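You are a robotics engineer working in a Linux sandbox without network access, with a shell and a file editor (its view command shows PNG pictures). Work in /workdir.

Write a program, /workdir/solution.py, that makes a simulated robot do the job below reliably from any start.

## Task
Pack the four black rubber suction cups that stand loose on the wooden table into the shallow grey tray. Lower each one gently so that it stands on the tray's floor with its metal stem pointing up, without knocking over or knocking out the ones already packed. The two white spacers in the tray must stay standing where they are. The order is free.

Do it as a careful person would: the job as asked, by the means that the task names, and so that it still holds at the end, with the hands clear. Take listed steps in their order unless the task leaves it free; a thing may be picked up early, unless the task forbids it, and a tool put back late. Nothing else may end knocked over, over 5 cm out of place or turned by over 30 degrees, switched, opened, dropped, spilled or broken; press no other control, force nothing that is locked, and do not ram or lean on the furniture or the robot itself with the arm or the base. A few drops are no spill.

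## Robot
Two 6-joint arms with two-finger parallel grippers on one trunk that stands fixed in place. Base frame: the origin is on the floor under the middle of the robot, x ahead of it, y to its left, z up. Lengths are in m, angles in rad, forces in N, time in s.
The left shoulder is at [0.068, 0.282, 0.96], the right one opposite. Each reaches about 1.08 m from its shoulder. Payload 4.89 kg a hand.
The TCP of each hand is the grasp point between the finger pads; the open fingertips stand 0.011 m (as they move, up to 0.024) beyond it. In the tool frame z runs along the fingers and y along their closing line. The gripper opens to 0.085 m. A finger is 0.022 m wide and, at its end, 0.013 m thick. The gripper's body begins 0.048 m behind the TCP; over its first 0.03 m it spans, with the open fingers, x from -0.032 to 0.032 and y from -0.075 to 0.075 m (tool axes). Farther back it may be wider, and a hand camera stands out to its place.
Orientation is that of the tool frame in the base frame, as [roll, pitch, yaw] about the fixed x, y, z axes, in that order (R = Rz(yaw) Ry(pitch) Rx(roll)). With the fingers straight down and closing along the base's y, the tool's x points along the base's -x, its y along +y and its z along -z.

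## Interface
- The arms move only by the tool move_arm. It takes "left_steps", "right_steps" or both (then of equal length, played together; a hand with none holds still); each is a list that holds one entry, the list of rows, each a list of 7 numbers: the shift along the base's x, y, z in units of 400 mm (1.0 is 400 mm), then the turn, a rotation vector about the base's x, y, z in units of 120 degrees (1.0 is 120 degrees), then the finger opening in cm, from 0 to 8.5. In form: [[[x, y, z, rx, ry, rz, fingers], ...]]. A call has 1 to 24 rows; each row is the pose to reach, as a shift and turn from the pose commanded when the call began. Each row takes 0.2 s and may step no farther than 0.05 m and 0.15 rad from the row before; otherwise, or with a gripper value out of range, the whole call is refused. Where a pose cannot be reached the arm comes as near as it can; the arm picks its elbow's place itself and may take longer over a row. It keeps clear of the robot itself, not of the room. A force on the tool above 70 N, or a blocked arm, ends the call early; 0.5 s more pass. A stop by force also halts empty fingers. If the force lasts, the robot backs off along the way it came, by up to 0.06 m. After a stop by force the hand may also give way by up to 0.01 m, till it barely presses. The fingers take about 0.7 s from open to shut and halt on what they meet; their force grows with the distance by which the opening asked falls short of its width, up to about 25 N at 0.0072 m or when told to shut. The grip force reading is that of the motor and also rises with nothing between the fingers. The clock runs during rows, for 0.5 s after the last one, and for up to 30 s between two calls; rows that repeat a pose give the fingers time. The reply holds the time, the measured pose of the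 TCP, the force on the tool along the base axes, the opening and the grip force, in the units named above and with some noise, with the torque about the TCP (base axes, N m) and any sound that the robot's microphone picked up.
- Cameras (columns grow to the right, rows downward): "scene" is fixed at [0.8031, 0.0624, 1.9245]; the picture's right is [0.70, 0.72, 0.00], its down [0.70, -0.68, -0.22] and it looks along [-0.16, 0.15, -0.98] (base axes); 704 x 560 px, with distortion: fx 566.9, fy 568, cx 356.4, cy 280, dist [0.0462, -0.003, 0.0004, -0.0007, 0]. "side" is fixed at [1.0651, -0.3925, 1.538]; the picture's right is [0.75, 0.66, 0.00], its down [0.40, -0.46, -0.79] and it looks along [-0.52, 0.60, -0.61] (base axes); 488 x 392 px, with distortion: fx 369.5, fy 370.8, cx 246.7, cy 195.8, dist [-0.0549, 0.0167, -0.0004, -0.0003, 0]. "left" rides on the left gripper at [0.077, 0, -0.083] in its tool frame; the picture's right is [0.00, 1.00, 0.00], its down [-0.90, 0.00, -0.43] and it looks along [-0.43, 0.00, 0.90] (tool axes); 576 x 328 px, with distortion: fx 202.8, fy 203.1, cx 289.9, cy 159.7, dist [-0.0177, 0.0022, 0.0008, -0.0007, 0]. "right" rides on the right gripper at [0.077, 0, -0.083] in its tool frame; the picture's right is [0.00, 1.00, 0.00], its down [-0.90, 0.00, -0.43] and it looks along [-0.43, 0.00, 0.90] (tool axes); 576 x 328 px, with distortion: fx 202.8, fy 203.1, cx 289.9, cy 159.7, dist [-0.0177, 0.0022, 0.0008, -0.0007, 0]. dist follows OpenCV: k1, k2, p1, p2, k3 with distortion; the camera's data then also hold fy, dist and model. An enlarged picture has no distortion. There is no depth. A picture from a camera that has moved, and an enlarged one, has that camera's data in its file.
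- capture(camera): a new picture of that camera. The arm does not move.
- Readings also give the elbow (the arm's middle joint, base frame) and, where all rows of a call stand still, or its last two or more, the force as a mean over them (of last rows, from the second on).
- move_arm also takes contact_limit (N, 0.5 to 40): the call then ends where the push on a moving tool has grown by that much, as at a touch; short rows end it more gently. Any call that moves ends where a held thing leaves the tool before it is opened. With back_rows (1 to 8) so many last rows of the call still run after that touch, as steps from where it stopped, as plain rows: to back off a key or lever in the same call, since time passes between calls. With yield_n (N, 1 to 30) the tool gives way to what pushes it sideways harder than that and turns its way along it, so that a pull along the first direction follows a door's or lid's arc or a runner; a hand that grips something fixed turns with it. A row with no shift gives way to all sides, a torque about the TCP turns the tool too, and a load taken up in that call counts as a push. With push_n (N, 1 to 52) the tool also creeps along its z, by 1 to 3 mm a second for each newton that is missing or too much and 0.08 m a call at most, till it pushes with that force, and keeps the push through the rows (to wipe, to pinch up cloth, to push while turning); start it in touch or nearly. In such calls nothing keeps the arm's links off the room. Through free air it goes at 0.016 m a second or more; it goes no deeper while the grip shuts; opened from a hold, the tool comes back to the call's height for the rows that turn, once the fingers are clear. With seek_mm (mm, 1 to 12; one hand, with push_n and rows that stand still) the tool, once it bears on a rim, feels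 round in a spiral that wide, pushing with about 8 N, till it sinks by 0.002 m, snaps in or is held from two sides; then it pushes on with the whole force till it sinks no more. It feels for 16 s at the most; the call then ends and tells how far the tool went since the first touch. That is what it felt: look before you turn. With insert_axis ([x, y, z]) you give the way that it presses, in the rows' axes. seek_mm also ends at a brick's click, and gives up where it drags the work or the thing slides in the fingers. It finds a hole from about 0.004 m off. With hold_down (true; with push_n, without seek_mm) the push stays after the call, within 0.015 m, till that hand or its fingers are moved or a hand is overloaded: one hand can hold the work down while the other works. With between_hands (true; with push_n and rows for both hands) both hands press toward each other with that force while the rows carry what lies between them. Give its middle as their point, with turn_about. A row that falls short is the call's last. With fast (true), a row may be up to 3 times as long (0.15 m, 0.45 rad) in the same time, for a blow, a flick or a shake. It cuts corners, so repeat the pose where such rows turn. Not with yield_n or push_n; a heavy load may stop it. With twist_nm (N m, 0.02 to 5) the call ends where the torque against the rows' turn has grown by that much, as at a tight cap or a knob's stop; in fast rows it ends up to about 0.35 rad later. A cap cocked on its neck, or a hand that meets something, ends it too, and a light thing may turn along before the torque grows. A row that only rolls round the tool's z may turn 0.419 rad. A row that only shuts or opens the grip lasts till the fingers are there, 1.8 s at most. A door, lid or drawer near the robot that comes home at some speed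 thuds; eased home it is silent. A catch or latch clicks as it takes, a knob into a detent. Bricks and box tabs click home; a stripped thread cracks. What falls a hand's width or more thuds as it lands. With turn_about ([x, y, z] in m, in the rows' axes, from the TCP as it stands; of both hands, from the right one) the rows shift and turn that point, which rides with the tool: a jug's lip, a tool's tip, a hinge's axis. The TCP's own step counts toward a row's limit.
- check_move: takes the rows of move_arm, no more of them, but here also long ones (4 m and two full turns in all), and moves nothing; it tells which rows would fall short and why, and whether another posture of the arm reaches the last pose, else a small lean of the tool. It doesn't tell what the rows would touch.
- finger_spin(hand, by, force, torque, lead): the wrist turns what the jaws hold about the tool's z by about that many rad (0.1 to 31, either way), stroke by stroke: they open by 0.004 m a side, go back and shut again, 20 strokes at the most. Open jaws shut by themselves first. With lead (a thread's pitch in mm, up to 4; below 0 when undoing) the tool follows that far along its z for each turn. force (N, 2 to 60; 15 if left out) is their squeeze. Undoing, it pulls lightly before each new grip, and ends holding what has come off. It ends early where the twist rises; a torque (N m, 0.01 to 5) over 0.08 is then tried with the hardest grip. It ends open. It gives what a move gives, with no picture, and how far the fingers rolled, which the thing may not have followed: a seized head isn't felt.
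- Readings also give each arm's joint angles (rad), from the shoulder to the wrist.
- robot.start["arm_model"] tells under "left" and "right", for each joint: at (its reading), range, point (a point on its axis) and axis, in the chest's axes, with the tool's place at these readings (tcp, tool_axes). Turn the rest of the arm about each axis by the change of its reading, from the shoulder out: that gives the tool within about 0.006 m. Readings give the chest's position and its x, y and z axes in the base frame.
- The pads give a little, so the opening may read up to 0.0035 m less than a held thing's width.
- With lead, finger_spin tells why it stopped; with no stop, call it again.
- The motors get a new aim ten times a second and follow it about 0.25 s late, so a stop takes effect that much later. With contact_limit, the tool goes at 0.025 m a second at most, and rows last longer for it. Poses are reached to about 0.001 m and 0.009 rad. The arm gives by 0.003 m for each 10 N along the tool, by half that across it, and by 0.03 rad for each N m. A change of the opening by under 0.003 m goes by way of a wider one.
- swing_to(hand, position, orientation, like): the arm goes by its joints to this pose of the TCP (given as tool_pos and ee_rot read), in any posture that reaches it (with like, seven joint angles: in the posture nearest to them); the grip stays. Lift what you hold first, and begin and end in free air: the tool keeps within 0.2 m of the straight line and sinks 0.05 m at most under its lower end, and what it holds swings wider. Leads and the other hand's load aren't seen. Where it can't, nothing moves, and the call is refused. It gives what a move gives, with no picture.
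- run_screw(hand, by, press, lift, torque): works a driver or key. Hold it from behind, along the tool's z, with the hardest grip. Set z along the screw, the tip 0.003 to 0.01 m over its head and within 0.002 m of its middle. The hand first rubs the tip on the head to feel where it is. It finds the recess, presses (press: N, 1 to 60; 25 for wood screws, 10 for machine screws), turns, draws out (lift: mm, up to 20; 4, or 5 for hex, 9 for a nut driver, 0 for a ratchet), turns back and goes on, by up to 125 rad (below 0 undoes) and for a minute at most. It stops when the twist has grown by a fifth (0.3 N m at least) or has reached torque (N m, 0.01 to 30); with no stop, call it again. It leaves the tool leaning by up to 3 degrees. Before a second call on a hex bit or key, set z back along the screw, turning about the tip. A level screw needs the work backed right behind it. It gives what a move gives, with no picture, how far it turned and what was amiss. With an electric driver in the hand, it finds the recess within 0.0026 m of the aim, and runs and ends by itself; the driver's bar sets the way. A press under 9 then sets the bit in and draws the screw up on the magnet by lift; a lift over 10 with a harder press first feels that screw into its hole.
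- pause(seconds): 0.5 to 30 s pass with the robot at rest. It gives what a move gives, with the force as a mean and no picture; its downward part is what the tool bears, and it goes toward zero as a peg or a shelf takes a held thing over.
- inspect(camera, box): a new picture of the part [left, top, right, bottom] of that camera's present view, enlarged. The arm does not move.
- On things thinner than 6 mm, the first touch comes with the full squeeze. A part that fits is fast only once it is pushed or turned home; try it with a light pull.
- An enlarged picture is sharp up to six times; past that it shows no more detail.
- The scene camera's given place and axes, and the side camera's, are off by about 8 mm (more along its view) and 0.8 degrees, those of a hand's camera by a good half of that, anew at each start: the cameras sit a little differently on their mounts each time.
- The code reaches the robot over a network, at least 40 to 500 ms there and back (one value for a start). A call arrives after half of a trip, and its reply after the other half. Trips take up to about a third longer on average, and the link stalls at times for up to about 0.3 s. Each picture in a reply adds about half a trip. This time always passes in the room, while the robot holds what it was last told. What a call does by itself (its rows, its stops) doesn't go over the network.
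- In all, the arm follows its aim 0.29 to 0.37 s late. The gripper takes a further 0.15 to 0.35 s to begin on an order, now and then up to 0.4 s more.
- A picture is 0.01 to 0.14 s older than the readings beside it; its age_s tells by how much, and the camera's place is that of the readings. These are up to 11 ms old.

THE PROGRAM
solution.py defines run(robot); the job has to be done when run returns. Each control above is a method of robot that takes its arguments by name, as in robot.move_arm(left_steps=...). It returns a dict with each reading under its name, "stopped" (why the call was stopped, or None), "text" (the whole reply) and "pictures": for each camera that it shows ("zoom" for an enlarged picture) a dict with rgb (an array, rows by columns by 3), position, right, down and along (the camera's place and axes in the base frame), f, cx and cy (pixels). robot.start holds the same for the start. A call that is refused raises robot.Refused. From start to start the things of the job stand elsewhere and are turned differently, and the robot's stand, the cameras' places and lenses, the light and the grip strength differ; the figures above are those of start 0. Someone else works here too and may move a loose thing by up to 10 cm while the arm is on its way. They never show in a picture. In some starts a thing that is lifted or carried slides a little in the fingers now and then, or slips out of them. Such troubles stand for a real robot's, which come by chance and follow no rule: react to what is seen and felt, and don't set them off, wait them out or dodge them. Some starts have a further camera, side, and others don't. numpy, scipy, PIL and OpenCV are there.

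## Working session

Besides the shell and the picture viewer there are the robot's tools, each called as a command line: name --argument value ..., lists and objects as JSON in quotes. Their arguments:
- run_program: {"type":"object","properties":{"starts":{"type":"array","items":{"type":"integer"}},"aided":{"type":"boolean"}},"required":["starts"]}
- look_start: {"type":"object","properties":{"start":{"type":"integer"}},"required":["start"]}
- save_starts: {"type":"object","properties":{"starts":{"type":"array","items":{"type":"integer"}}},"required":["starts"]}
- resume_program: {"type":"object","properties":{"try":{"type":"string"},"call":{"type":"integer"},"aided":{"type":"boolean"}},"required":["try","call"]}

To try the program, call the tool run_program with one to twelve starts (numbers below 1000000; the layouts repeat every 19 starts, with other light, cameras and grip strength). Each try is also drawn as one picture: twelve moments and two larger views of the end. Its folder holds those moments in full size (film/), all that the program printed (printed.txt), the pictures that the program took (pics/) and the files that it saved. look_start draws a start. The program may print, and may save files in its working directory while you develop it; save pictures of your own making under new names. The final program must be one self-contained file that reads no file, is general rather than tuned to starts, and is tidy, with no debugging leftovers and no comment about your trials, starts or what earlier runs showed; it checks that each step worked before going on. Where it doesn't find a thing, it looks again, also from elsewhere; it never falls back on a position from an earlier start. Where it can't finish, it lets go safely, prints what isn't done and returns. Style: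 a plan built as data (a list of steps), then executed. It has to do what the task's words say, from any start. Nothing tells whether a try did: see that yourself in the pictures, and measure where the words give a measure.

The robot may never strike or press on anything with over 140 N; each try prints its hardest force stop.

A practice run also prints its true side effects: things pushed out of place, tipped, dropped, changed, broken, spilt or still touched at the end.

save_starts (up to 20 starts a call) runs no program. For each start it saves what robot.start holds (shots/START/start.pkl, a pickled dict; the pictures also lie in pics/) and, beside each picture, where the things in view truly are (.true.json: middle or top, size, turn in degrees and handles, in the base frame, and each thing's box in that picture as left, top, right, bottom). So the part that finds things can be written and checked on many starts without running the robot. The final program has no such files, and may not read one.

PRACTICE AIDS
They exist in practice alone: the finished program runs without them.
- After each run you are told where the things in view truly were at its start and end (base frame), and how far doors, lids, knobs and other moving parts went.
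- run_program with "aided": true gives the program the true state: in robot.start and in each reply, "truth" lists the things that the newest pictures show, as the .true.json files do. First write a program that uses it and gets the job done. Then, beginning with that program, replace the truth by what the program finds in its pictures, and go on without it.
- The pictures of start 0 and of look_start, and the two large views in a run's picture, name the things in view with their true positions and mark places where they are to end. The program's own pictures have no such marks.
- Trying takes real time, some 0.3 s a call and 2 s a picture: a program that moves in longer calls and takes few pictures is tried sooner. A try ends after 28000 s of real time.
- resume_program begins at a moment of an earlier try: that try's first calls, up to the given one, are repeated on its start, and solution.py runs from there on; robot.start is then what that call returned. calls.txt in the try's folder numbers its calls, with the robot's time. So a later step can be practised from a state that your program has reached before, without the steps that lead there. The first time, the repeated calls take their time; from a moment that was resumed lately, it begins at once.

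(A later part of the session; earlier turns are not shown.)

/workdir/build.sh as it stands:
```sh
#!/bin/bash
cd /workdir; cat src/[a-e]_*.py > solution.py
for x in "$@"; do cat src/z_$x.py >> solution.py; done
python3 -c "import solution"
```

```bash
cd /workdir && ./build.sh dev && wc solution.py && cat src/a_head.py src/b_vision.py
```

```text
 1272  6997 61643 solution.py
"""Pack four suction cups into the tray, stems up.

The fixed cameras give a rough map of the table. The hand cameras, calibrated on the
spot, measure each cup and the tray. A cup is held by two flats of its hexagonal stem,
carried low around the other things and lowered until it is felt to stand. The plan is
a list of steps; each checks its result, and after a setback the table is surveyed
again and a new plan is built.
"""
from copy import copy
from dataclasses import dataclass
from itertools import permutations, product

import cv2
import numpy as np
from scipy import ndimage
from scipy.optimize import least_squares, minimize
from scipy.spatial import cKDTree
from scipy.spatial.transform import Rotation, Slerp

# Sizes of the things (m). A cup's heights are measured from the middle of its foot.
CUP_COUNT = 4
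CUP_RADIUS = 0.0189
CUP_HEIGHT = 0.028
SKIRT = [(CUP_RADIUS, 0.0), (CUP_RADIUS, 0.0015), (0.008, 0.009)]
BELLOWS = [(0.008, 0.010), (0.0115, 0.0125), (0.0115, 0.0138), (0.007, 0.018)]
STEM = [(0.006, 0.018), (0.006, 0.0275), (0.0055, CUP_HEIGHT)]
STEM_WIDTH = 0.0104  # across the flats
LYING_TILT = np.radians(116)
RIGHTING_TILT = np.radians(35)  # from which a cup sinks back onto its foot
TRAY_HALF = np.array([0.110, 0.055])
TRAY_CORNER = 0.010
TRAY_WALL = 0.003
TRAY_FLOOR = 0.004
TRAY_RIM = 0.014
SPACER_COUNT = 2
SPACER_RADIUS = 0.012
SPACER_HEIGHT = 0.025
CLUTTER_HEIGHT = 0.035  # taken for any other thing on the table

# The hand (m, tool axes).
TIP = 0.0242  # how far the nearly shut fingertips stand beyond the TCP
FINGER_HALF = 0.011
FINGER_THICK = 0.013
FINGER_SLOPE = 0.09  # in a hand's picture the fingers begin this far (tangent) under the axis
TRAVEL_OPENING = 0.030
LEANS = np.radians([0, 10, 20, 30, 40])  # leaning the fingers outward lengthens the reach
MOST_STRETCH = 0.975  # share of the straight arm's length that may be used

# Handling.
TOUCH_FORCE = 2.5
LOW_CARRY = 0.026  # height of a carried cup's foot over the table
HIGH_CARRY = 0.046
MOST_SLIDE = 0.010  # of a cup that is still between the fingers
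MOST_TILT = np.radians(4)  # of a cup that counts as standing
ROUNDS = 16  # of survey and plan
MOST_FAILED_SURVEYS = 4  # in a row

# Qualities of a cup's fit to a picture: one that ends the search, and the least that counts.
GOOD_FIT = 0.88
FAIR_FIT = 0.68

UP = np.array([0.0, 0.0, 1.0])


class Setback(Exception):
    """A step did not have the result it should have."""


# ---------------------------------------------------------------- geometry

def unit(vector):
    return vector / np.linalg.norm(vector)


def heading(angle):
    return np.array([np.cos(angle), np.sin(angle), 0.0])


def turn(rotation_vector):
    return Rotation.from_rotvec(rotation_vector).as_matrix()


def bearing(vector):
    return float(np.arctan2(vector[1], vector[0]))


def wrapped(angle):
    return (angle + np.pi) % (2 * np.pi) - np.pi


def gap(a, b):
    """Level distance between two points."""
    return float(np.hypot(a[0] - b[0], a[1] - b[1]))


def lathe(profile, sides):
    """Corner points of the solid that a list of (radius, height) sweeps round z."""
    angles = np.linspace(0, 2 * np.pi, sides, endpoint=False)
    return np.array([[r * np.cos(a), r * np.sin(a), z] for r, z in profile for a in angles])


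def hull(pixels):
    return pixels[cv2.convexHull(pixels.astype(np.float32), returnPoints=False)[:, 0]]


def outside(polygon, pixels):
    """Signed distance of pixels from a convex polygon, above zero outside it."""
    sides = np.roll(polygon, -1, axis=0) - polygon
    normals = np.stack([sides[:, 1], -sides[:, 0]], axis=1)
    normals /= np.linalg.norm(normals, axis=1, keepdims=True) + 1e-9
    return (pixels @ normals.T - (polygon * normals).sum(axis=1)).max(axis=1)


@dataclass
class Pose:
    """A place and three axes (columns). A cup's z is its stem, its x a corner of the stem."""
    point: np.ndarray
    axes: np.ndarray

    def __matmul__(self, other):
        return Pose(self.carry(other.point), self.axes @ other.axes)

    def inverse(self):
        return Pose(-self.axes.T @ self.point, self.axes.T)

    def carry(self, points):
        return points @ self.axes.T + self.point

    def shifted(self, shift):
        return Pose(self.point + shift, self.axes)

    def nudged(self, six):
        """Shifted and turned in its own axes."""
        return self @ Pose(six[:3], turn(six[3:]))

    @property
    def tilt(self):
        return float(np.arccos(np.clip(self.axes[2, 2], -1, 1)))


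CUP_PARTS = [lathe(SKIRT, 48), lathe(BELLOWS, 24), lathe(STEM, 6)]
CUP_MIDDLE = 0.008 * UP


# ---------------------------------------------------------------- pictures

class View:
    """A picture with its camera.

    mount_error corrects the camera's given pose. Rows from free_slope (the tangent of
    the angle below the camera's axis) on may show the robot's own fingers.
    """

    def __init__(self, picture, mount_error=np.zeros(6), free_slope=np.inf):
        axes = np.column_stack([picture[key] for key in ("right", "down", "along")])
        self.given = Pose(np.array(picture["position"], float), Rotation.from_matrix(axes).as_matrix())
        self.pose = self.given.nudged(mount_error)
        self.rgb = np.asarray(picture["rgb"], np.float32)
        self.size = np.array(self.rgb.shape[1::-1])
        self.focus = np.array([picture["f"], picture.get("fy", picture["f"])], float)
        self.centre = np.array([picture["cx"], picture["cy"]], float)
        self.dist = np.array(picture.get("dist", np.zeros(5)), float)
        self.free_rows = self.centre[1] + free_slope * self.focus[1]

    def project(self, points):
        local = (points - self.pose.point) @ self.pose.axes
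        depth = np.maximum(local[..., 2], 1e-3)
        x, y = np.clip(local[..., 0] / depth, -3, 3), np.clip(local[..., 1] / depth, -3, 3)
        k1, k2, p1, p2, k3 = self.dist
        r2 = x * x + y * y
        bend = 1 + r2 * (k1 + r2 * (k2 + r2 * k3))
        bent = np.stack([x * bend + 2 * p1 * x * y + p2 * (r2 + 2 * x * x),
                         y * bend + 2 * p2 * x * y + p1 * (r2 + 2 * y * y)], axis=-1)
        return np.where((r2 < 4)[..., None], bent * self.focus + self.centre, -1e4)

    def ray(self, pixel):
        """Direction through a pixel, one unit long along the camera's axis."""
        bent = ((np.asarray(pixel, float) - self.centre) / self.focus).reshape(1, 1, 2)
        return self.pose.axes @ np.append(cv2.undistortPoints(bent, np.eye(3), self.dist), 1)

    def on_level(self, pixel, height):
        ray = self.ray(pixel)
        return self.pose.point + ray * (height - self.pose.point[2]) / ray[2]

    def scale(self, point):
        """Pixels for each metre at a point."""
        return self.focus[0] / max((point - self.pose.point) @ self.pose.axes[:, 2], 1e-3)

    def shows(self, pixels, border=0):
        return ((pixels >= border) & (pixels <= self.size - 1 - border)).all(axis=-1)


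def sample(image, pixels):
    """Values of a one-channel image at pixels (column, row)."""
    return ndimage.map_coordinates(image, [pixels[..., 1], pixels[..., 0]], order=1, mode="nearest")


def edges(image, least):
    """Sharp edges' points to a fraction of a pixel, with the directions in which the image rises."""
    smooth = cv2.GaussianBlur(image, (0, 0), 1.0)
    gradient = np.stack(np.gradient(smooth)[::-1], axis=-1)
    strength = np.linalg.norm(gradient, axis=-1)
    rows, columns = np.nonzero(strength > least)
    points = np.stack([columns, rows], axis=1).astype(float)
    here = strength[rows, columns]
    rising = gradient[rows, columns] / here[:, None]
    before, after = sample(strength, points - rising), sample(strength, points + rising)
    beside = (sample(strength, points - 3 * rising) + sample(strength, points + 3 * rising)) / 2
    peak = (here > before) & (here >= after) & (here > beside + least / 2)
    offset = 0.5 * (before - after)[peak] / (before - 2 * here + after)[peak]
    return points[peak] + offset[:, None] * rising[peak], rising[peak]


def robust_fit(misses, steps, widths, rounds=3):
    """Least squares from zero that heeds ever fewer far-off points, by the given widths."""
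    change = np.zeros(len(steps))
    for width in np.repeat(widths, rounds):
        now = misses(change)
        slopes = np.stack([misses(change + 0.01 * step) - now for step in np.diag(steps)], axis=1) / 0.01
        weighted = slopes.T / (1 + (now / width) ** 2) ** 2
        move = np.linalg.solve(weighted @ slopes + 0.1 * width ** 2 * np.eye(len(steps)), -weighted @ now)
        change += steps * move / max(1.0, np.abs(move).max())
    return change


# ---------------------------------------------------------------- finding cups

def cup_outlines(view, cup):
    return [hull(view.project(cup.carry(part))) for part in CUP_PARTS]


def stem_in_front(view, cup):
    return unit(view.pose.point - cup.point) @ cup.axes[:, 2] > 0


def rubber_distance(view, cup, pixels):
    """Signed distance (m) of pixels from the black part of a cup's image."""
    skirt, bellows, stem = (outside(outline, pixels) for outline in cup_outlines(view, cup))
    distance = np.minimum(skirt, bellows)
    if stem_in_front(view, cup):
        distance = np.maximum(distance, -stem)
    return distance / view.scale(cup.point)


def upset_poses():
    """Ways other than standing in which a cup can come to rest: leaning on something, or lying."""
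    return [Pose(CUP_RADIUS * np.sin(tilt) * UP, turn(tilt * heading(angle)))
            for tilt, count in zip([*np.radians([20, 33, 55, 85]), LYING_TILT], (8, 14, 16, 16, 20))
            for angle in np.linspace(0, 2 * np.pi, count, endpoint=False)]


class CupFinder:
    """Fits the cup's shape to the black rubber in an enlarged picture."""
    COARSE = 1000  # pixels for each metre in the rough search

    def __init__(self, view):
        self.view = view
        value = view.rgb.max(axis=2) / np.percentile(view.rgb.max(axis=2), 70)
        self.dark = np.clip((0.58 - value) / 0.22, 0, 1)
        points, rising = edges(np.minimum(value, 1.0), 0.01)
        smooth = cv2.GaussianBlur(value, (0, 0), 0.8)
        inner, outer = sample(smooth, points - 2.5 * rising), sample(smooth, points + 2.5 * rising)
        kept = (inner < 0.45) & (outer > 1.25 * inner + 0.015)
        self.edges, self.rising = points[kept], rising[kept]

    def edges_near(self, cup, within):
        """The edge points near the rubber's outline that get brighter away from it."""
        inner, outer = (rubber_distance(self.view, cup, self.edges + side * self.rising) for side in (-0.5, 0.5))
        return self.edges[(np.abs(inner + outer) < 2 * within) & ((outer - inner) * self.view.scale(cup.point) > 0.7)]

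    def rough(self, cup, reach):
        """The cup moved across the picture to where it covers the dark best, and a score."""
        shrink = self.COARSE / self.view.scale(cup.point)
        dark = cv2.resize(self.dark, None, fx=shrink, fy=shrink, interpolation=cv2.INTER_AREA)
        middle = self.view.project(cup.carry(CUP_MIDDLE))
        half = 32
        masks = np.zeros((3, 2 * half + 1, 2 * half + 1), np.uint8)
        for mask, outline in zip(masks, cup_outlines(self.view, cup)):
            cv2.fillConvexPoly(mask, np.int32(16 * ((outline - middle) * shrink + half)), 1, shift=4)
        rubber = (masks[0] | masks[1]) & (1 - masks[2] * stem_in_front(self.view, cup))
        around = cv2.dilate(masks.max(axis=0), np.ones((7, 7), np.uint8)) - rubber
        template = np.float32(rubber / rubber.sum() - around / around.sum())
        score = cv2.filter2D(dark, -1, template, borderType=cv2.BORDER_CONSTANT)
        rows, columns = np.indices(score.shape)
        pixels = (np.stack([columns, rows], axis=-1) + 0.5) / shrink - 0.5
        score[np.linalg.norm(pixels - middle, axis=-1) * shrink > reach * self.COARSE] = -1
        best = np.unravel_index(score.argmax(), score.shape)
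        old = cup.carry(CUP_MIDDLE)
        return score[best], cup.shifted(self.view.on_level(pixels[best], old[2]) - old)

    def refine(self, cup, may_tilt, widths):
        """The cup fitted to the edges: moved across and along the line of sight, and tilted."""
        near = self.edges_near(cup, 3 * widths[0])
        if len(near) < 30:
            return cup
        near = near[::1 + len(near) // 400]
        ways = np.column_stack([0.003 * self.view.pose.axes[:, :2], 0.04 * (cup.point - self.view.pose.point)])

        def changed(change):
            return Pose(cup.point + ways @ change[:3], cup.axes @ turn([*change[3:] * may_tilt, 0]))

        return changed(robust_fit(lambda change: rubber_distance(self.view, changed(change), near),
                                  np.array([1, 1, 1, 0.15, 0.15]), widths))

    def quality(self, cup):
        """Share of the cup's outline that has an edge on it, less for wrong shades inside."""
        scale = self.view.scale(cup.point)
        steps = np.linspace(-0.026, 0.026, 105) * scale
        pixels = self.view.project(cup.carry(CUP_MIDDLE)) + np.stack(np.meshgrid(steps, steps), axis=-1).reshape(-1, 2)
        skirt, bellows, stem = (outside(outline, pixels) / scale for outline in cup_outlines(self.view, cup))
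        rubber = np.minimum(skirt, bellows)
        open_to_view = stem > (0.0007 if stem_in_front(self.view, cup) else -np.inf)
        outline, inside = pixels[(np.abs(rubber) < 0.0001) & open_to_view], pixels[(rubber < -0.001) & open_to_view]
        near = self.edges_near(cup, 0.001)
        if not len(outline) or not len(inside) or not len(near):
            return 0.0
        on_edge = np.mean(cKDTree(near).query(outline)[0] < 0.0004 * scale + 0.5)
        metal = 1 - sample(self.dark, pixels[~open_to_view]).mean() if not open_to_view.all() else 1
        return float(on_edge * sample(self.dark, inside).mean() ** 3 * min(0.7 + 2 * metal, 1))

    def spun(self, cup):
        """The cup turned about its axis so that the stem's flats lie on the edges."""
        scale = self.view.scale(cup.point)
        tries = [cup.nudged(np.array([0, 0, 0, 0, 0, spin])) for spin in np.radians(np.arange(0, 60, 2))]
        misses = [outside(hull(self.view.project(one.carry(CUP_PARTS[2]))), self.edges) / scale for one in tries]
        return tries[int(np.argmax([np.exp(-(miss / 0.0003) ** 2).sum() for miss in misses]))]

    def fitted(self, cup, may_tilt):
        cup = self.spun(self.refine(cup, may_tilt, [0.002, 0.0007]))
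        cup = self.spun(self.refine(cup, True, [0.0006, 0.00025]))
        return self.quality(cup), cup

    def mirrored(self, cup):
        """The pose with nearly the same outline and the stem on the other side."""
        sight = unit(self.view.pose.point - cup.point)
        along = sight @ cup.axes[:, 2]
        return Pose(cup.point, turn(2 * np.arcsin(along) * unit(np.cross(sight, cup.axes[:, 2]))) @ cup.axes)

    def find(self, likeliest, spot, reach):
        """The cup within reach of a spot on its support, or None; one pose is tried first."""
        fits = [self.fitted(self.rough(likeliest, reach)[1], False)]

        def best():
            return max(fits, key=lambda fit: fit[0])

        if best()[0] < GOOD_FIT:
            guesses = sorted((self.rough(pose.shifted(spot), reach) for pose in upset_poses()), key=lambda pair: -pair[0])
            for score, guess in guesses[:10]:
                if best()[0] < GOOD_FIT and score > 0.3:
                    fits.append(self.fitted(guess, True))
        if best()[1].tilt > MOST_TILT:
            fits.append(self.fitted(self.mirrored(best()[1]), True))
        return best()[1] if best()[0] > FAIR_FIT else None


# ---------------------------------------------------------------- finding the rest

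class TopView:
    """A picture laid out on a level square: rows run along x, columns along y."""

    def __init__(self, view, middle, half, cell):
        steps = np.arange(-half, half + cell / 2, cell)
        self.cell = cell
        self.points = middle + np.stack(np.meshgrid(steps, steps, [0.0], indexing="ij"), axis=-1)[:, :, 0]
        self.pixels = view.project(self.points).astype(np.float32)
        self.seen = view.shows(self.pixels, 2) & (self.pixels[..., 1] < view.free_rows)

    def of(self, image):
        return cv2.remap(image, self.pixels[..., 0], self.pixels[..., 1], cv2.INTER_LINEAR)

    def mean(self, values, kernel, least=0.5):
        """Mean of the seen values under a kernel, at every cell; nan where too few are seen."""
        kernel = np.float32(kernel / kernel.sum())
        total, weight = (cv2.filter2D(np.float32(layer), -1, kernel, borderType=cv2.BORDER_CONSTANT)
                         for layer in (values * self.seen, self.seen))
        return np.where(weight > least, total / np.maximum(weight, least), np.nan)

    def offsets(self, reach):
        steps = np.arange(-round(reach / self.cell), round(reach / self.cell) + 1) * self.cell
        return np.stack(np.meshgrid(steps, steps, indexing="ij"), axis=-1)

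    def ring(self, values, inner, outer):
        radii = np.linalg.norm(self.offsets(outer), axis=-1)
        return self.mean(values, (radii >= inner) & (radii <= outer))

    def peaks(self, score, least, apart, most):
        score, found = np.nan_to_num(score, nan=-1.0), []
        while len(found) < most and score.max() > least:
            found.append(self.points[np.unravel_index(score.argmax(), score.shape)])
            score[np.linalg.norm(self.points - found[-1], axis=-1) < apart] = -1
        return found


class Colours:
    """How grey and how bright each pixel is, measured against the table's wood."""

    def __init__(self, view):
        rgb = cv2.GaussianBlur(view.rgb, (0, 0), 0.7) + 8
        yellow = np.log(rgb[..., :2].mean(axis=2) / rgb[..., 2])
        red = np.log(rgb[..., 0] / rgb[..., 1])
        value = rgb.max(axis=2)
        lit = value > 0.6 * np.percentile(value, 90)
        wood = lit & (yellow > np.percentile(yellow[lit], 90) - 0.2)
        self.bright = value / np.median(value[wood])
        self.blue = rgb[..., 2] / np.median(value[wood])
        yellow, red = yellow - np.median(yellow[wood]), red - np.median(red[wood])
        self.grey = np.float32(np.clip((-yellow - 0.14) / 0.16, 0, 1))
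        stark = cv2.morphologyEx(np.log(value), cv2.MORPH_GRADIENT, np.ones((3, 3))) > 0.22
        self.foreign = np.float32((yellow < -0.17) | (yellow > 0.3) | (red > 0.16) | (self.bright < 0.4) | stark)


def dark_spots(view, middle, half):
    """Places on the level of middle where something black of a cup's size is, the likeliest first."""
    top = TopView(view, middle + CUP_MIDDLE, half, 0.002)
    dark = np.clip((0.47 - top.of(Colours(view).bright)) / 0.15, 0, 1)
    score = top.ring(dark, 0, 0.016) - 1.5 * top.ring(dark, 0.027, 0.033)
    return [spot - CUP_MIDDLE for spot in top.peaks(score, 0.3, 0.03, 10)]


def tray_distance(offsets):
    """Signed distance from the tray's outer wall of level offsets along and across it."""
    beyond = np.abs(offsets) - (TRAY_HALF - TRAY_CORNER)
    return np.linalg.norm(np.maximum(beyond, 0), axis=-1) + np.minimum(beyond.max(axis=-1), 0) - TRAY_CORNER


def tray_outline(height):
    corners = [[*(np.array(signs) * (TRAY_HALF - TRAY_CORNER)), height] for signs in product((-1, 1), repeat=2)]
    return (np.array(corners)[:, None] + lathe([(TRAY_CORNER, 0)], 16)).reshape(-1, 3)


def find_tray(view, middle, half):
    """The tray's pose (x along it, origin on the table), or None."""
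    grey = Colours(view).grey
    top = TopView(view, middle + TRAY_RIM / 2 * UP, half, 0.004)
    laid_out, best, tray = top.of(grey), 0.6, None
    for angle in np.radians(np.arange(0, 180, 5)):
        distance = tray_distance(top.offsets(0.15) @ turn(angle * UP)[:2, :2])
        score = (top.mean(laid_out, (distance < 0) & (distance > -0.02), 0.35)
                 - top.mean(laid_out, (distance > 0.002) & (distance < 0.02), 0.35))
        for point in top.peaks(score, best, 0, 1):
            best, tray = np.nanmax(score), Pose(point - TRAY_RIM / 2 * UP, turn(angle * UP))
    if tray is None:
        return None
    body = np.vstack([tray_outline(0), tray_outline(TRAY_RIM)])
    spread, scale = np.eye(6)[:, [0, 1, 5]], view.scale(tray.point)
    points, _ = edges(grey, 0.03)
    points = points[(np.abs(outside(hull(view.project(tray.carry(body))), points)) < 0.012 * scale)
                    & (points[:, 1] < view.free_rows)]

    def misses(change):
        return outside(hull(view.project(tray.nudged(spread @ change).carry(body))), points) / scale

    return tray.nudged(spread @ robust_fit(misses, np.array([0.005, 0.005, 0.05]), [0.006, 0.003, 0.002]))


def find_spacers(view, tray):
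    """Feet of the standing spacers: white rings with a dark hole, seen at their tops' height."""
    top = TopView(view, tray.point + (TRAY_FLOOR + SPACER_HEIGHT) * UP, 0.135, 0.001)
    blue = top.of(Colours(view).blue)
    face = top.ring(blue, 0.0055, 0.0105)
    around, hole = face - top.ring(blue, 0.0135, 0.017), face - top.ring(blue, 0, 0.003)
    score = np.minimum(around, hole) + 0.3 * (around + hole)
    score[tray_distance(tray.inverse().carry(top.points)[..., :2]) > -0.008] = -1
    return [spot - SPACER_HEIGHT * UP for spot in top.peaks(score, 0.15, 0.022, SPACER_COUNT)]
```

```bash
cd /workdir && cat src/c_robot.py src/d_plan.py
```

```text
# ---------------------------------------------------------------- the robot

class Camera:
    """A fixed camera, or one that rides on a hand."""

    def __init__(self, robot, name, hand=None):
        self.robot, self.name, self.hand = robot, name, hand
        self.mount_error = np.zeros(6)
        self.wide = self.mount = self.close = None

    def look(self):
        picture = self.robot.capture(camera=self.name)["pictures"][self.name]
        self.wide = View(picture, self.mount_error, FINGER_SLOPE if self.hand else np.inf)
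        if self.hand:
            self.mount = self.hand.pose.inverse() @ self.wide.given
        return self.wide

    def enlarge(self, spot, reach):
        """An enlarged picture of a cup within reach of a spot, or None if that is out of view."""
        view = copy(self.wide)
        if self.hand:
            view.pose = (self.hand.pose @ self.mount).nudged(self.mount_error)
        middle, half = view.project(spot + CUP_MIDDLE), (0.025 + reach) * view.scale(spot)
        if not view.shows(middle, 4):
            return None
        box = np.concatenate([np.maximum(middle - half, 0), np.minimum(middle + half, view.size)])
        reply = self.robot.inspect(camera=self.name, box=[int(round(side)) for side in box])
        self.close = View(reply["pictures"]["zoom"], self.mount_error)
        return self.close

    def measure(self, spot, reach=0.012, likeliest=None):
        """The pose of the cup within reach of a spot on its support, or None."""
        view = self.enlarge(spot, reach)
        return CupFinder(view).find(likeliest or Pose(spot, np.eye(3)), spot, reach) if view else None


def attitude(yaw, lean):
    """Tool axes with the fingers down and leaning toward yaw, the camera behind them."""
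    return turn(yaw * UP) @ turn([0, np.pi - lean, 0])


def way_out(tool):
    """The direction from which the fingers come to a hold: between straight up and along them."""
    return unit(UP - tool.axes[:, 2])


def fingertip(opening):
    """How far the fingertips stand beyond the TCP."""
    return TIP - 1.8 * opening ** 2


def hand_points(opening):
    """Points on the fingers, the body and the camera of a hand, in tool axes."""
    fingers = product((-FINGER_HALF, 0, FINGER_HALF), opening / 2 + np.array([0, FINGER_THICK]),
                      (fingertip(opening), 0.008, -0.01))
    body = product((-0.032, 0, 0.032), (0, 0.025, 0.05, 0.075), (-0.048,))
    camera = product((0.055, 0.1), (0, 0.022), (-0.062, -0.095))
    half = np.array([*fingers, *body, *camera])
    return np.vstack([half, half * [1, -1, 1]])


class Hand:
    """One arm: its readings, its reach and its moves."""

    def __init__(self, robot, name):
        self.robot, self.name, self.reading = robot, name, robot.start
        self.camera = Camera(robot, name, self)
        self.calibrated = False
        self.opening = min(self.width, 0.085)
        model = robot.start["arm_model"][name]
        points, axes = np.array(model["point"]), np.array(model["axis"])
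        self.base = np.array(robot.start["chest position"]) + points[0]
        in_plane = points - np.outer((points - points[0]) @ axes[1], axes[1])
        self.arm_length = np.linalg.norm(in_plane[3] - in_plane[1]) + np.linalg.norm(in_plane[4] - in_plane[3])
        self.side_offset = (points[5] - points[0]) @ axes[1]
        self.wrist_link = abs((points[6] - points[5]) @ axes[5])
        self.wrist_to_tcp = abs((np.array(model["tcp"]) - points[5]) @ axes[6])
        self.home = Pose(self.base + [0.32, 0.03 * np.sign(self.base[1]), 0.24], attitude(0, 0))

    @property
    def pose(self):
        return Pose(np.array(self.reading[self.name + "_tool_pos"], float),
                    Rotation.from_euler("xyz", self.reading[self.name + "_ee_rot"]).as_matrix())

    @property
    def width(self):
        return self.reading[self.name + "_opening"]

    def stretch(self, pose):
        """How much of the straight arm's length a pose takes."""
        wrist = pose.point - self.wrist_to_tcp * pose.axes[:, 2] - self.base
        outward = bearing(wrist) - np.arcsin(np.clip(self.side_offset / np.hypot(*wrist[:2]), -1, 1))
        normal = heading(outward + np.pi / 2)
        link = self.wrist_link * unit(np.cross(pose.axes[:, 2], normal))
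        return np.linalg.norm(wrist - self.side_offset * normal - link) / self.arm_length

    def strain(self, pose):
        """How awkward a pose is for the arm; infinite if it is out of bounds."""
        stretch = self.stretch(pose)
        swing = abs(wrapped(bearing(pose.axes[:, 1]) - np.pi / 2 - bearing(pose.point - self.base)))
        if stretch > MOST_STRETCH or swing > np.radians(125) or self.stretch(pose.shifted(0.06 * way_out(pose))) > 0.99:
            return np.inf
        return (max(stretch - 0.93, 0) / 0.035) ** 2 + 0.5 * swing ** 2

    def lookout(self, spot, distance, yaw):
        """A pose from which the camera sees a spot from that far, clear of the fingers."""
        ahead = np.array([0.077, 0, -0.083]) + distance * np.array([-0.2, 0, 0.98])
        poses = [Pose(spot - axes @ ahead, axes) for axes in (attitude(yaw, lean) for lean in LEANS)]
        pose = next((pose for pose in poses if self.stretch(pose) < 0.95), poses[-1])
        while self.stretch(pose) > 0.965:
            pose = pose.shifted(-0.005 * heading(bearing(pose.point - self.base)))
        return pose

    def send(self, origin, poses, **guard):
        """One call of rows; returns why it was stopped, or None."""
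        rows = [[*(pose.point - origin.point) / 0.4,
                 *Rotation.from_matrix(pose.axes @ origin.axes.T).as_rotvec() / np.radians(120),
                 100 * self.opening] for pose in poses]
        self.reading = self.robot.move_arm(**{self.name + "_steps": [np.array(rows).tolist()]}, **guard)
        return self.reading["stopped"]

    def move(self, *path, pace=0.045):
        """Through the poses, starting and ending softly, at most pace (m) a row."""
        path = [self.pose, *path]
        points = np.array([pose.point for pose in path])
        turns = Rotation.from_matrix([pose.axes for pose in path])
        rows = np.maximum(np.linalg.norm(np.diff(points, axis=0), axis=1) / pace,
                          (turns[1:] * turns[:-1].inv()).magnitude() / (2.8 * pace))
        marks = np.concatenate([[0], np.cumsum(rows + 1e-6)])
        axes_at, origin = Slerp(marks, turns), path[0]
        legs = np.linspace(0, marks[-1], int(marks[-1] / 16) + 2)
        for begin, end in zip(legs, legs[1:]):
            speeds = np.ones(int(end - begin) + 4)
            speeds[:3] *= (0.25, 0.5, 0.75)
            speeds[-3:] *= (0.75, 0.5, 0.25)
            stops = np.minimum(begin + (end - begin) * np.cumsum(speeds) / speeds.sum(), end)
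            poses = [Pose(np.array([np.interp(stop, marks, axis) for axis in points.T]), axes_at(stop).as_matrix())
                     for stop in stops]
            stopped = self.send(origin, poses + poses[-1:] * 2)
            if stopped:
                raise Setback(stopped)
            origin = poses[-1]
        if np.linalg.norm(self.pose.point - path[-1].point) > 0.012:
            raise Setback(f"the {self.name} hand fell short of its goal")

    def settle(self, pose, within=0.0012):
        """Take out what play in the joints has left of the way to a pose."""
        for _ in range(3):
            if np.linalg.norm(self.pose.point - pose.point) > within:
                self.move(pose, pace=0.01)

    def creep(self, shift, pace):
        """Slowly along a shift, pace (m) a row; says whether a touch ended it."""
        goal = self.pose.point + shift
        for left in range(int(np.linalg.norm(shift) / pace / 24) + 1, 0, -1):
            origin = self.pose
            part = (goal - origin.point) / left
            count = int(min(np.linalg.norm(part) / pace + 1, 24))
            stopped = self.send(origin, [origin.shifted(part * (row + 1) / count) for row in range(count)],
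                                contact_limit=TOUCH_FORCE)
            if stopped and "left the tool" in stopped:
                raise Setback(stopped)
            if stopped:
                return True
        return False

    def grip(self, opening):
        self.opening = opening
        self.send(self.pose, [self.pose] * 2)

    def rise(self, height):
        """Straight up to a height, drawing in where the arm would not reach."""
        pose = self.pose.shifted(max(height - self.pose.point[2], 0) * UP)
        clear = self.pose.shifted(min(pose.point[2] - self.pose.point[2], 0.025) * UP)
        while self.stretch(pose) > 0.985:
            pose = pose.shifted(-0.005 * heading(bearing(pose.point - self.base)))
        if pose.point[2] > self.pose.point[2] + 0.004:
            self.move(clear, pose, pace=0.025)


# ---------------------------------------------------------------- room to move

class Chart:
    """Where the table is bare, from the pictures so far."""
    HALF, CELL = 0.9, 0.004

    def __init__(self, middle):
        self.middle = middle
        self.bare = np.zeros((int(round(2 * self.HALF / self.CELL)) + 1,) * 2, bool)
        self.clutter, self.inland = np.zeros((0, 3)), np.zeros(self.bare.shape)

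    def note(self, view, cups, tray):
        """Enter a picture. The cups and the tray are kept track of elsewhere."""
        top = TopView(view, self.middle, self.HALF, self.CELL)
        bare = top.of(Colours(view).foreign) < 0.3
        for cup in cups:
            bare |= np.linalg.norm((top.points - cup.point)[..., :2], axis=-1) < 0.036
        if tray:
            bare |= tray_distance(tray.inverse().carry(top.points)[..., :2]) < 0.018
        sight = view.pose.point - top.points
        steep = top.seen & (sight[..., 2] > 0.55 * np.linalg.norm(sight, axis=-1))
        self.bare[steep] = bare[steep]
        solid = ndimage.binary_opening(self.bare, iterations=11)
        table = np.zeros(self.bare.shape, np.uint8)
        if solid.any():
            cv2.fillConvexPoly(table, cv2.convexHull(np.argwhere(solid)[:, ::-1].astype(np.int32)), 1)
        self.inland = ndimage.distance_transform_edt(table) * self.CELL
        things = ~self.bare & (self.inland > 0.02)
        things &= ndimage.uniform_filter(np.float32(things), 3) > 0.3
        self.clutter = top.points[things] - self.middle + CLUTTER_HEIGHT * UP

    def tops(self):
        return self.clutter + self.middle

    def from_edge(self, points):
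        """How far inside the table's edge points lie."""
        return sample(self.inland, ((points - self.middle)[..., 1::-1] + self.HALF) / self.CELL)


def clearance(points, tops):
    """Least distance of points from things that reach from the table up to the points tops."""
    tops = tops[np.linalg.norm(tops[:, :2] - points[:, :2].mean(axis=0), axis=1) < 0.16]
    apart = points[:, None] - tops
    apart[..., 2] = np.maximum(apart[..., 2], 0)
    return np.linalg.norm(apart, axis=-1).min(initial=0.1)


def plan_slots(tray, spacers, packed, count):
    """Places on the tray's floor for more cups, as far from everything as can be."""
    to_tray = tray.inverse()
    discs = [(to_tray.carry(foot)[:2], SPACER_RADIUS + 0.005) for foot in spacers]
    discs += [(to_tray.carry(cup.point)[:2], CUP_RADIUS) for cup in packed]
    limit = TRAY_HALF - TRAY_WALL - CUP_RADIUS

    def rooms(flat):
        slots = flat.reshape(-1, 2)
        pairs = np.linalg.norm(slots[:, None] - slots, axis=-1)[np.triu_indices(count, 1)] - 2 * CUP_RADIUS
        beside = [np.linalg.norm(slots - middle, axis=1) - radius - CUP_RADIUS for middle, radius in discs]
        return np.concatenate([(limit - slots).ravel(), (limit + slots).ravel(), pairs, *beside])

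    starts = np.random.default_rng(0).uniform(-limit, limit, (16, count, 2))
    results = [minimize(lambda mm: np.logaddexp.reduce(-1000 * rooms(mm / 1000)), 1000 * start.ravel()).x / 1000
               for start in starts]
    best = max(results, key=lambda flat: rooms(flat).min())
    return [tray.carry(np.array([*slot, TRAY_FLOOR])) for slot in best.reshape(-1, 2)]


@dataclass
class Hold:
    """A way to hold a cup."""
    tool: Pose  # the tool in the cup's axes
    width: float  # of what the fingers shut on
    opening: float  # with which they come and go
    cost: float
    slant: np.ndarray  # the cup's axes when it is let go, but for a turn about the vertical


def stem_holds(lean):
    """The six holds across the stem's flats with the fingers leaning that far."""
    tip = (0.019 + 0.0047 * np.tan(lean)) * UP
    return [Hold(Pose(tip - TIP * axes[:, 2], axes), STEM_WIDTH, TRAVEL_OPENING, (lean / 0.35) ** 2, np.eye(3))
            for axes in (attitude(yaw, lean) for yaw in np.radians(np.arange(0, 360, 60)))]


def rim_holds(cup, lean, rest_tilt, cost):
    """The two holds across a fallen cup's rim with the hand leaning that far toward its stem.

    The rim sits near the corner of the pads that comes down as the cup is turned up.
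    """
    yaw, width = bearing(cup.axes[:, 2]), 2 * CUP_RADIUS
    slant = turn((rest_tilt - cup.tilt) * heading(yaw + np.pi / 2)) @ cup.axes
    tools = [Pose(cup.point, attitude(yaw + np.pi, lean) @ turn(spin * UP)) for spin in (0, np.pi)]
    shift = tools[0].axes @ [0.005 * (rest_tilt < LYING_TILT), 0, 0.0045 - fingertip(width)]
    return [Hold(cup.inverse() @ tool.shifted(shift), width, width + 0.014, cost, slant) for tool in tools]


def ways_to_hold(cup, into_tray):
    """Groups of like holds. A fallen cup is stood up on the table, or laid where that can be done."""
    groups = [stem_holds(lean) for lean in LEANS]
    if cup.tilt > np.radians(45) and not into_tray:
        groups.append(rim_holds(cup, cup.tilt - np.radians(76), RIGHTING_TILT, 3))
        groups += [rim_holds(cup, lean, LYING_TILT, 15) for lean in np.radians([0, -20, 20])]
    return groups


@dataclass
class Errand:
    """One cup's way from where it is to where it is to stand."""
    hand: Hand
    cup: Pose
    goal: np.ndarray
    hold: Hold = None
    rest: Pose = None  # the cup's pose when it is let go
```

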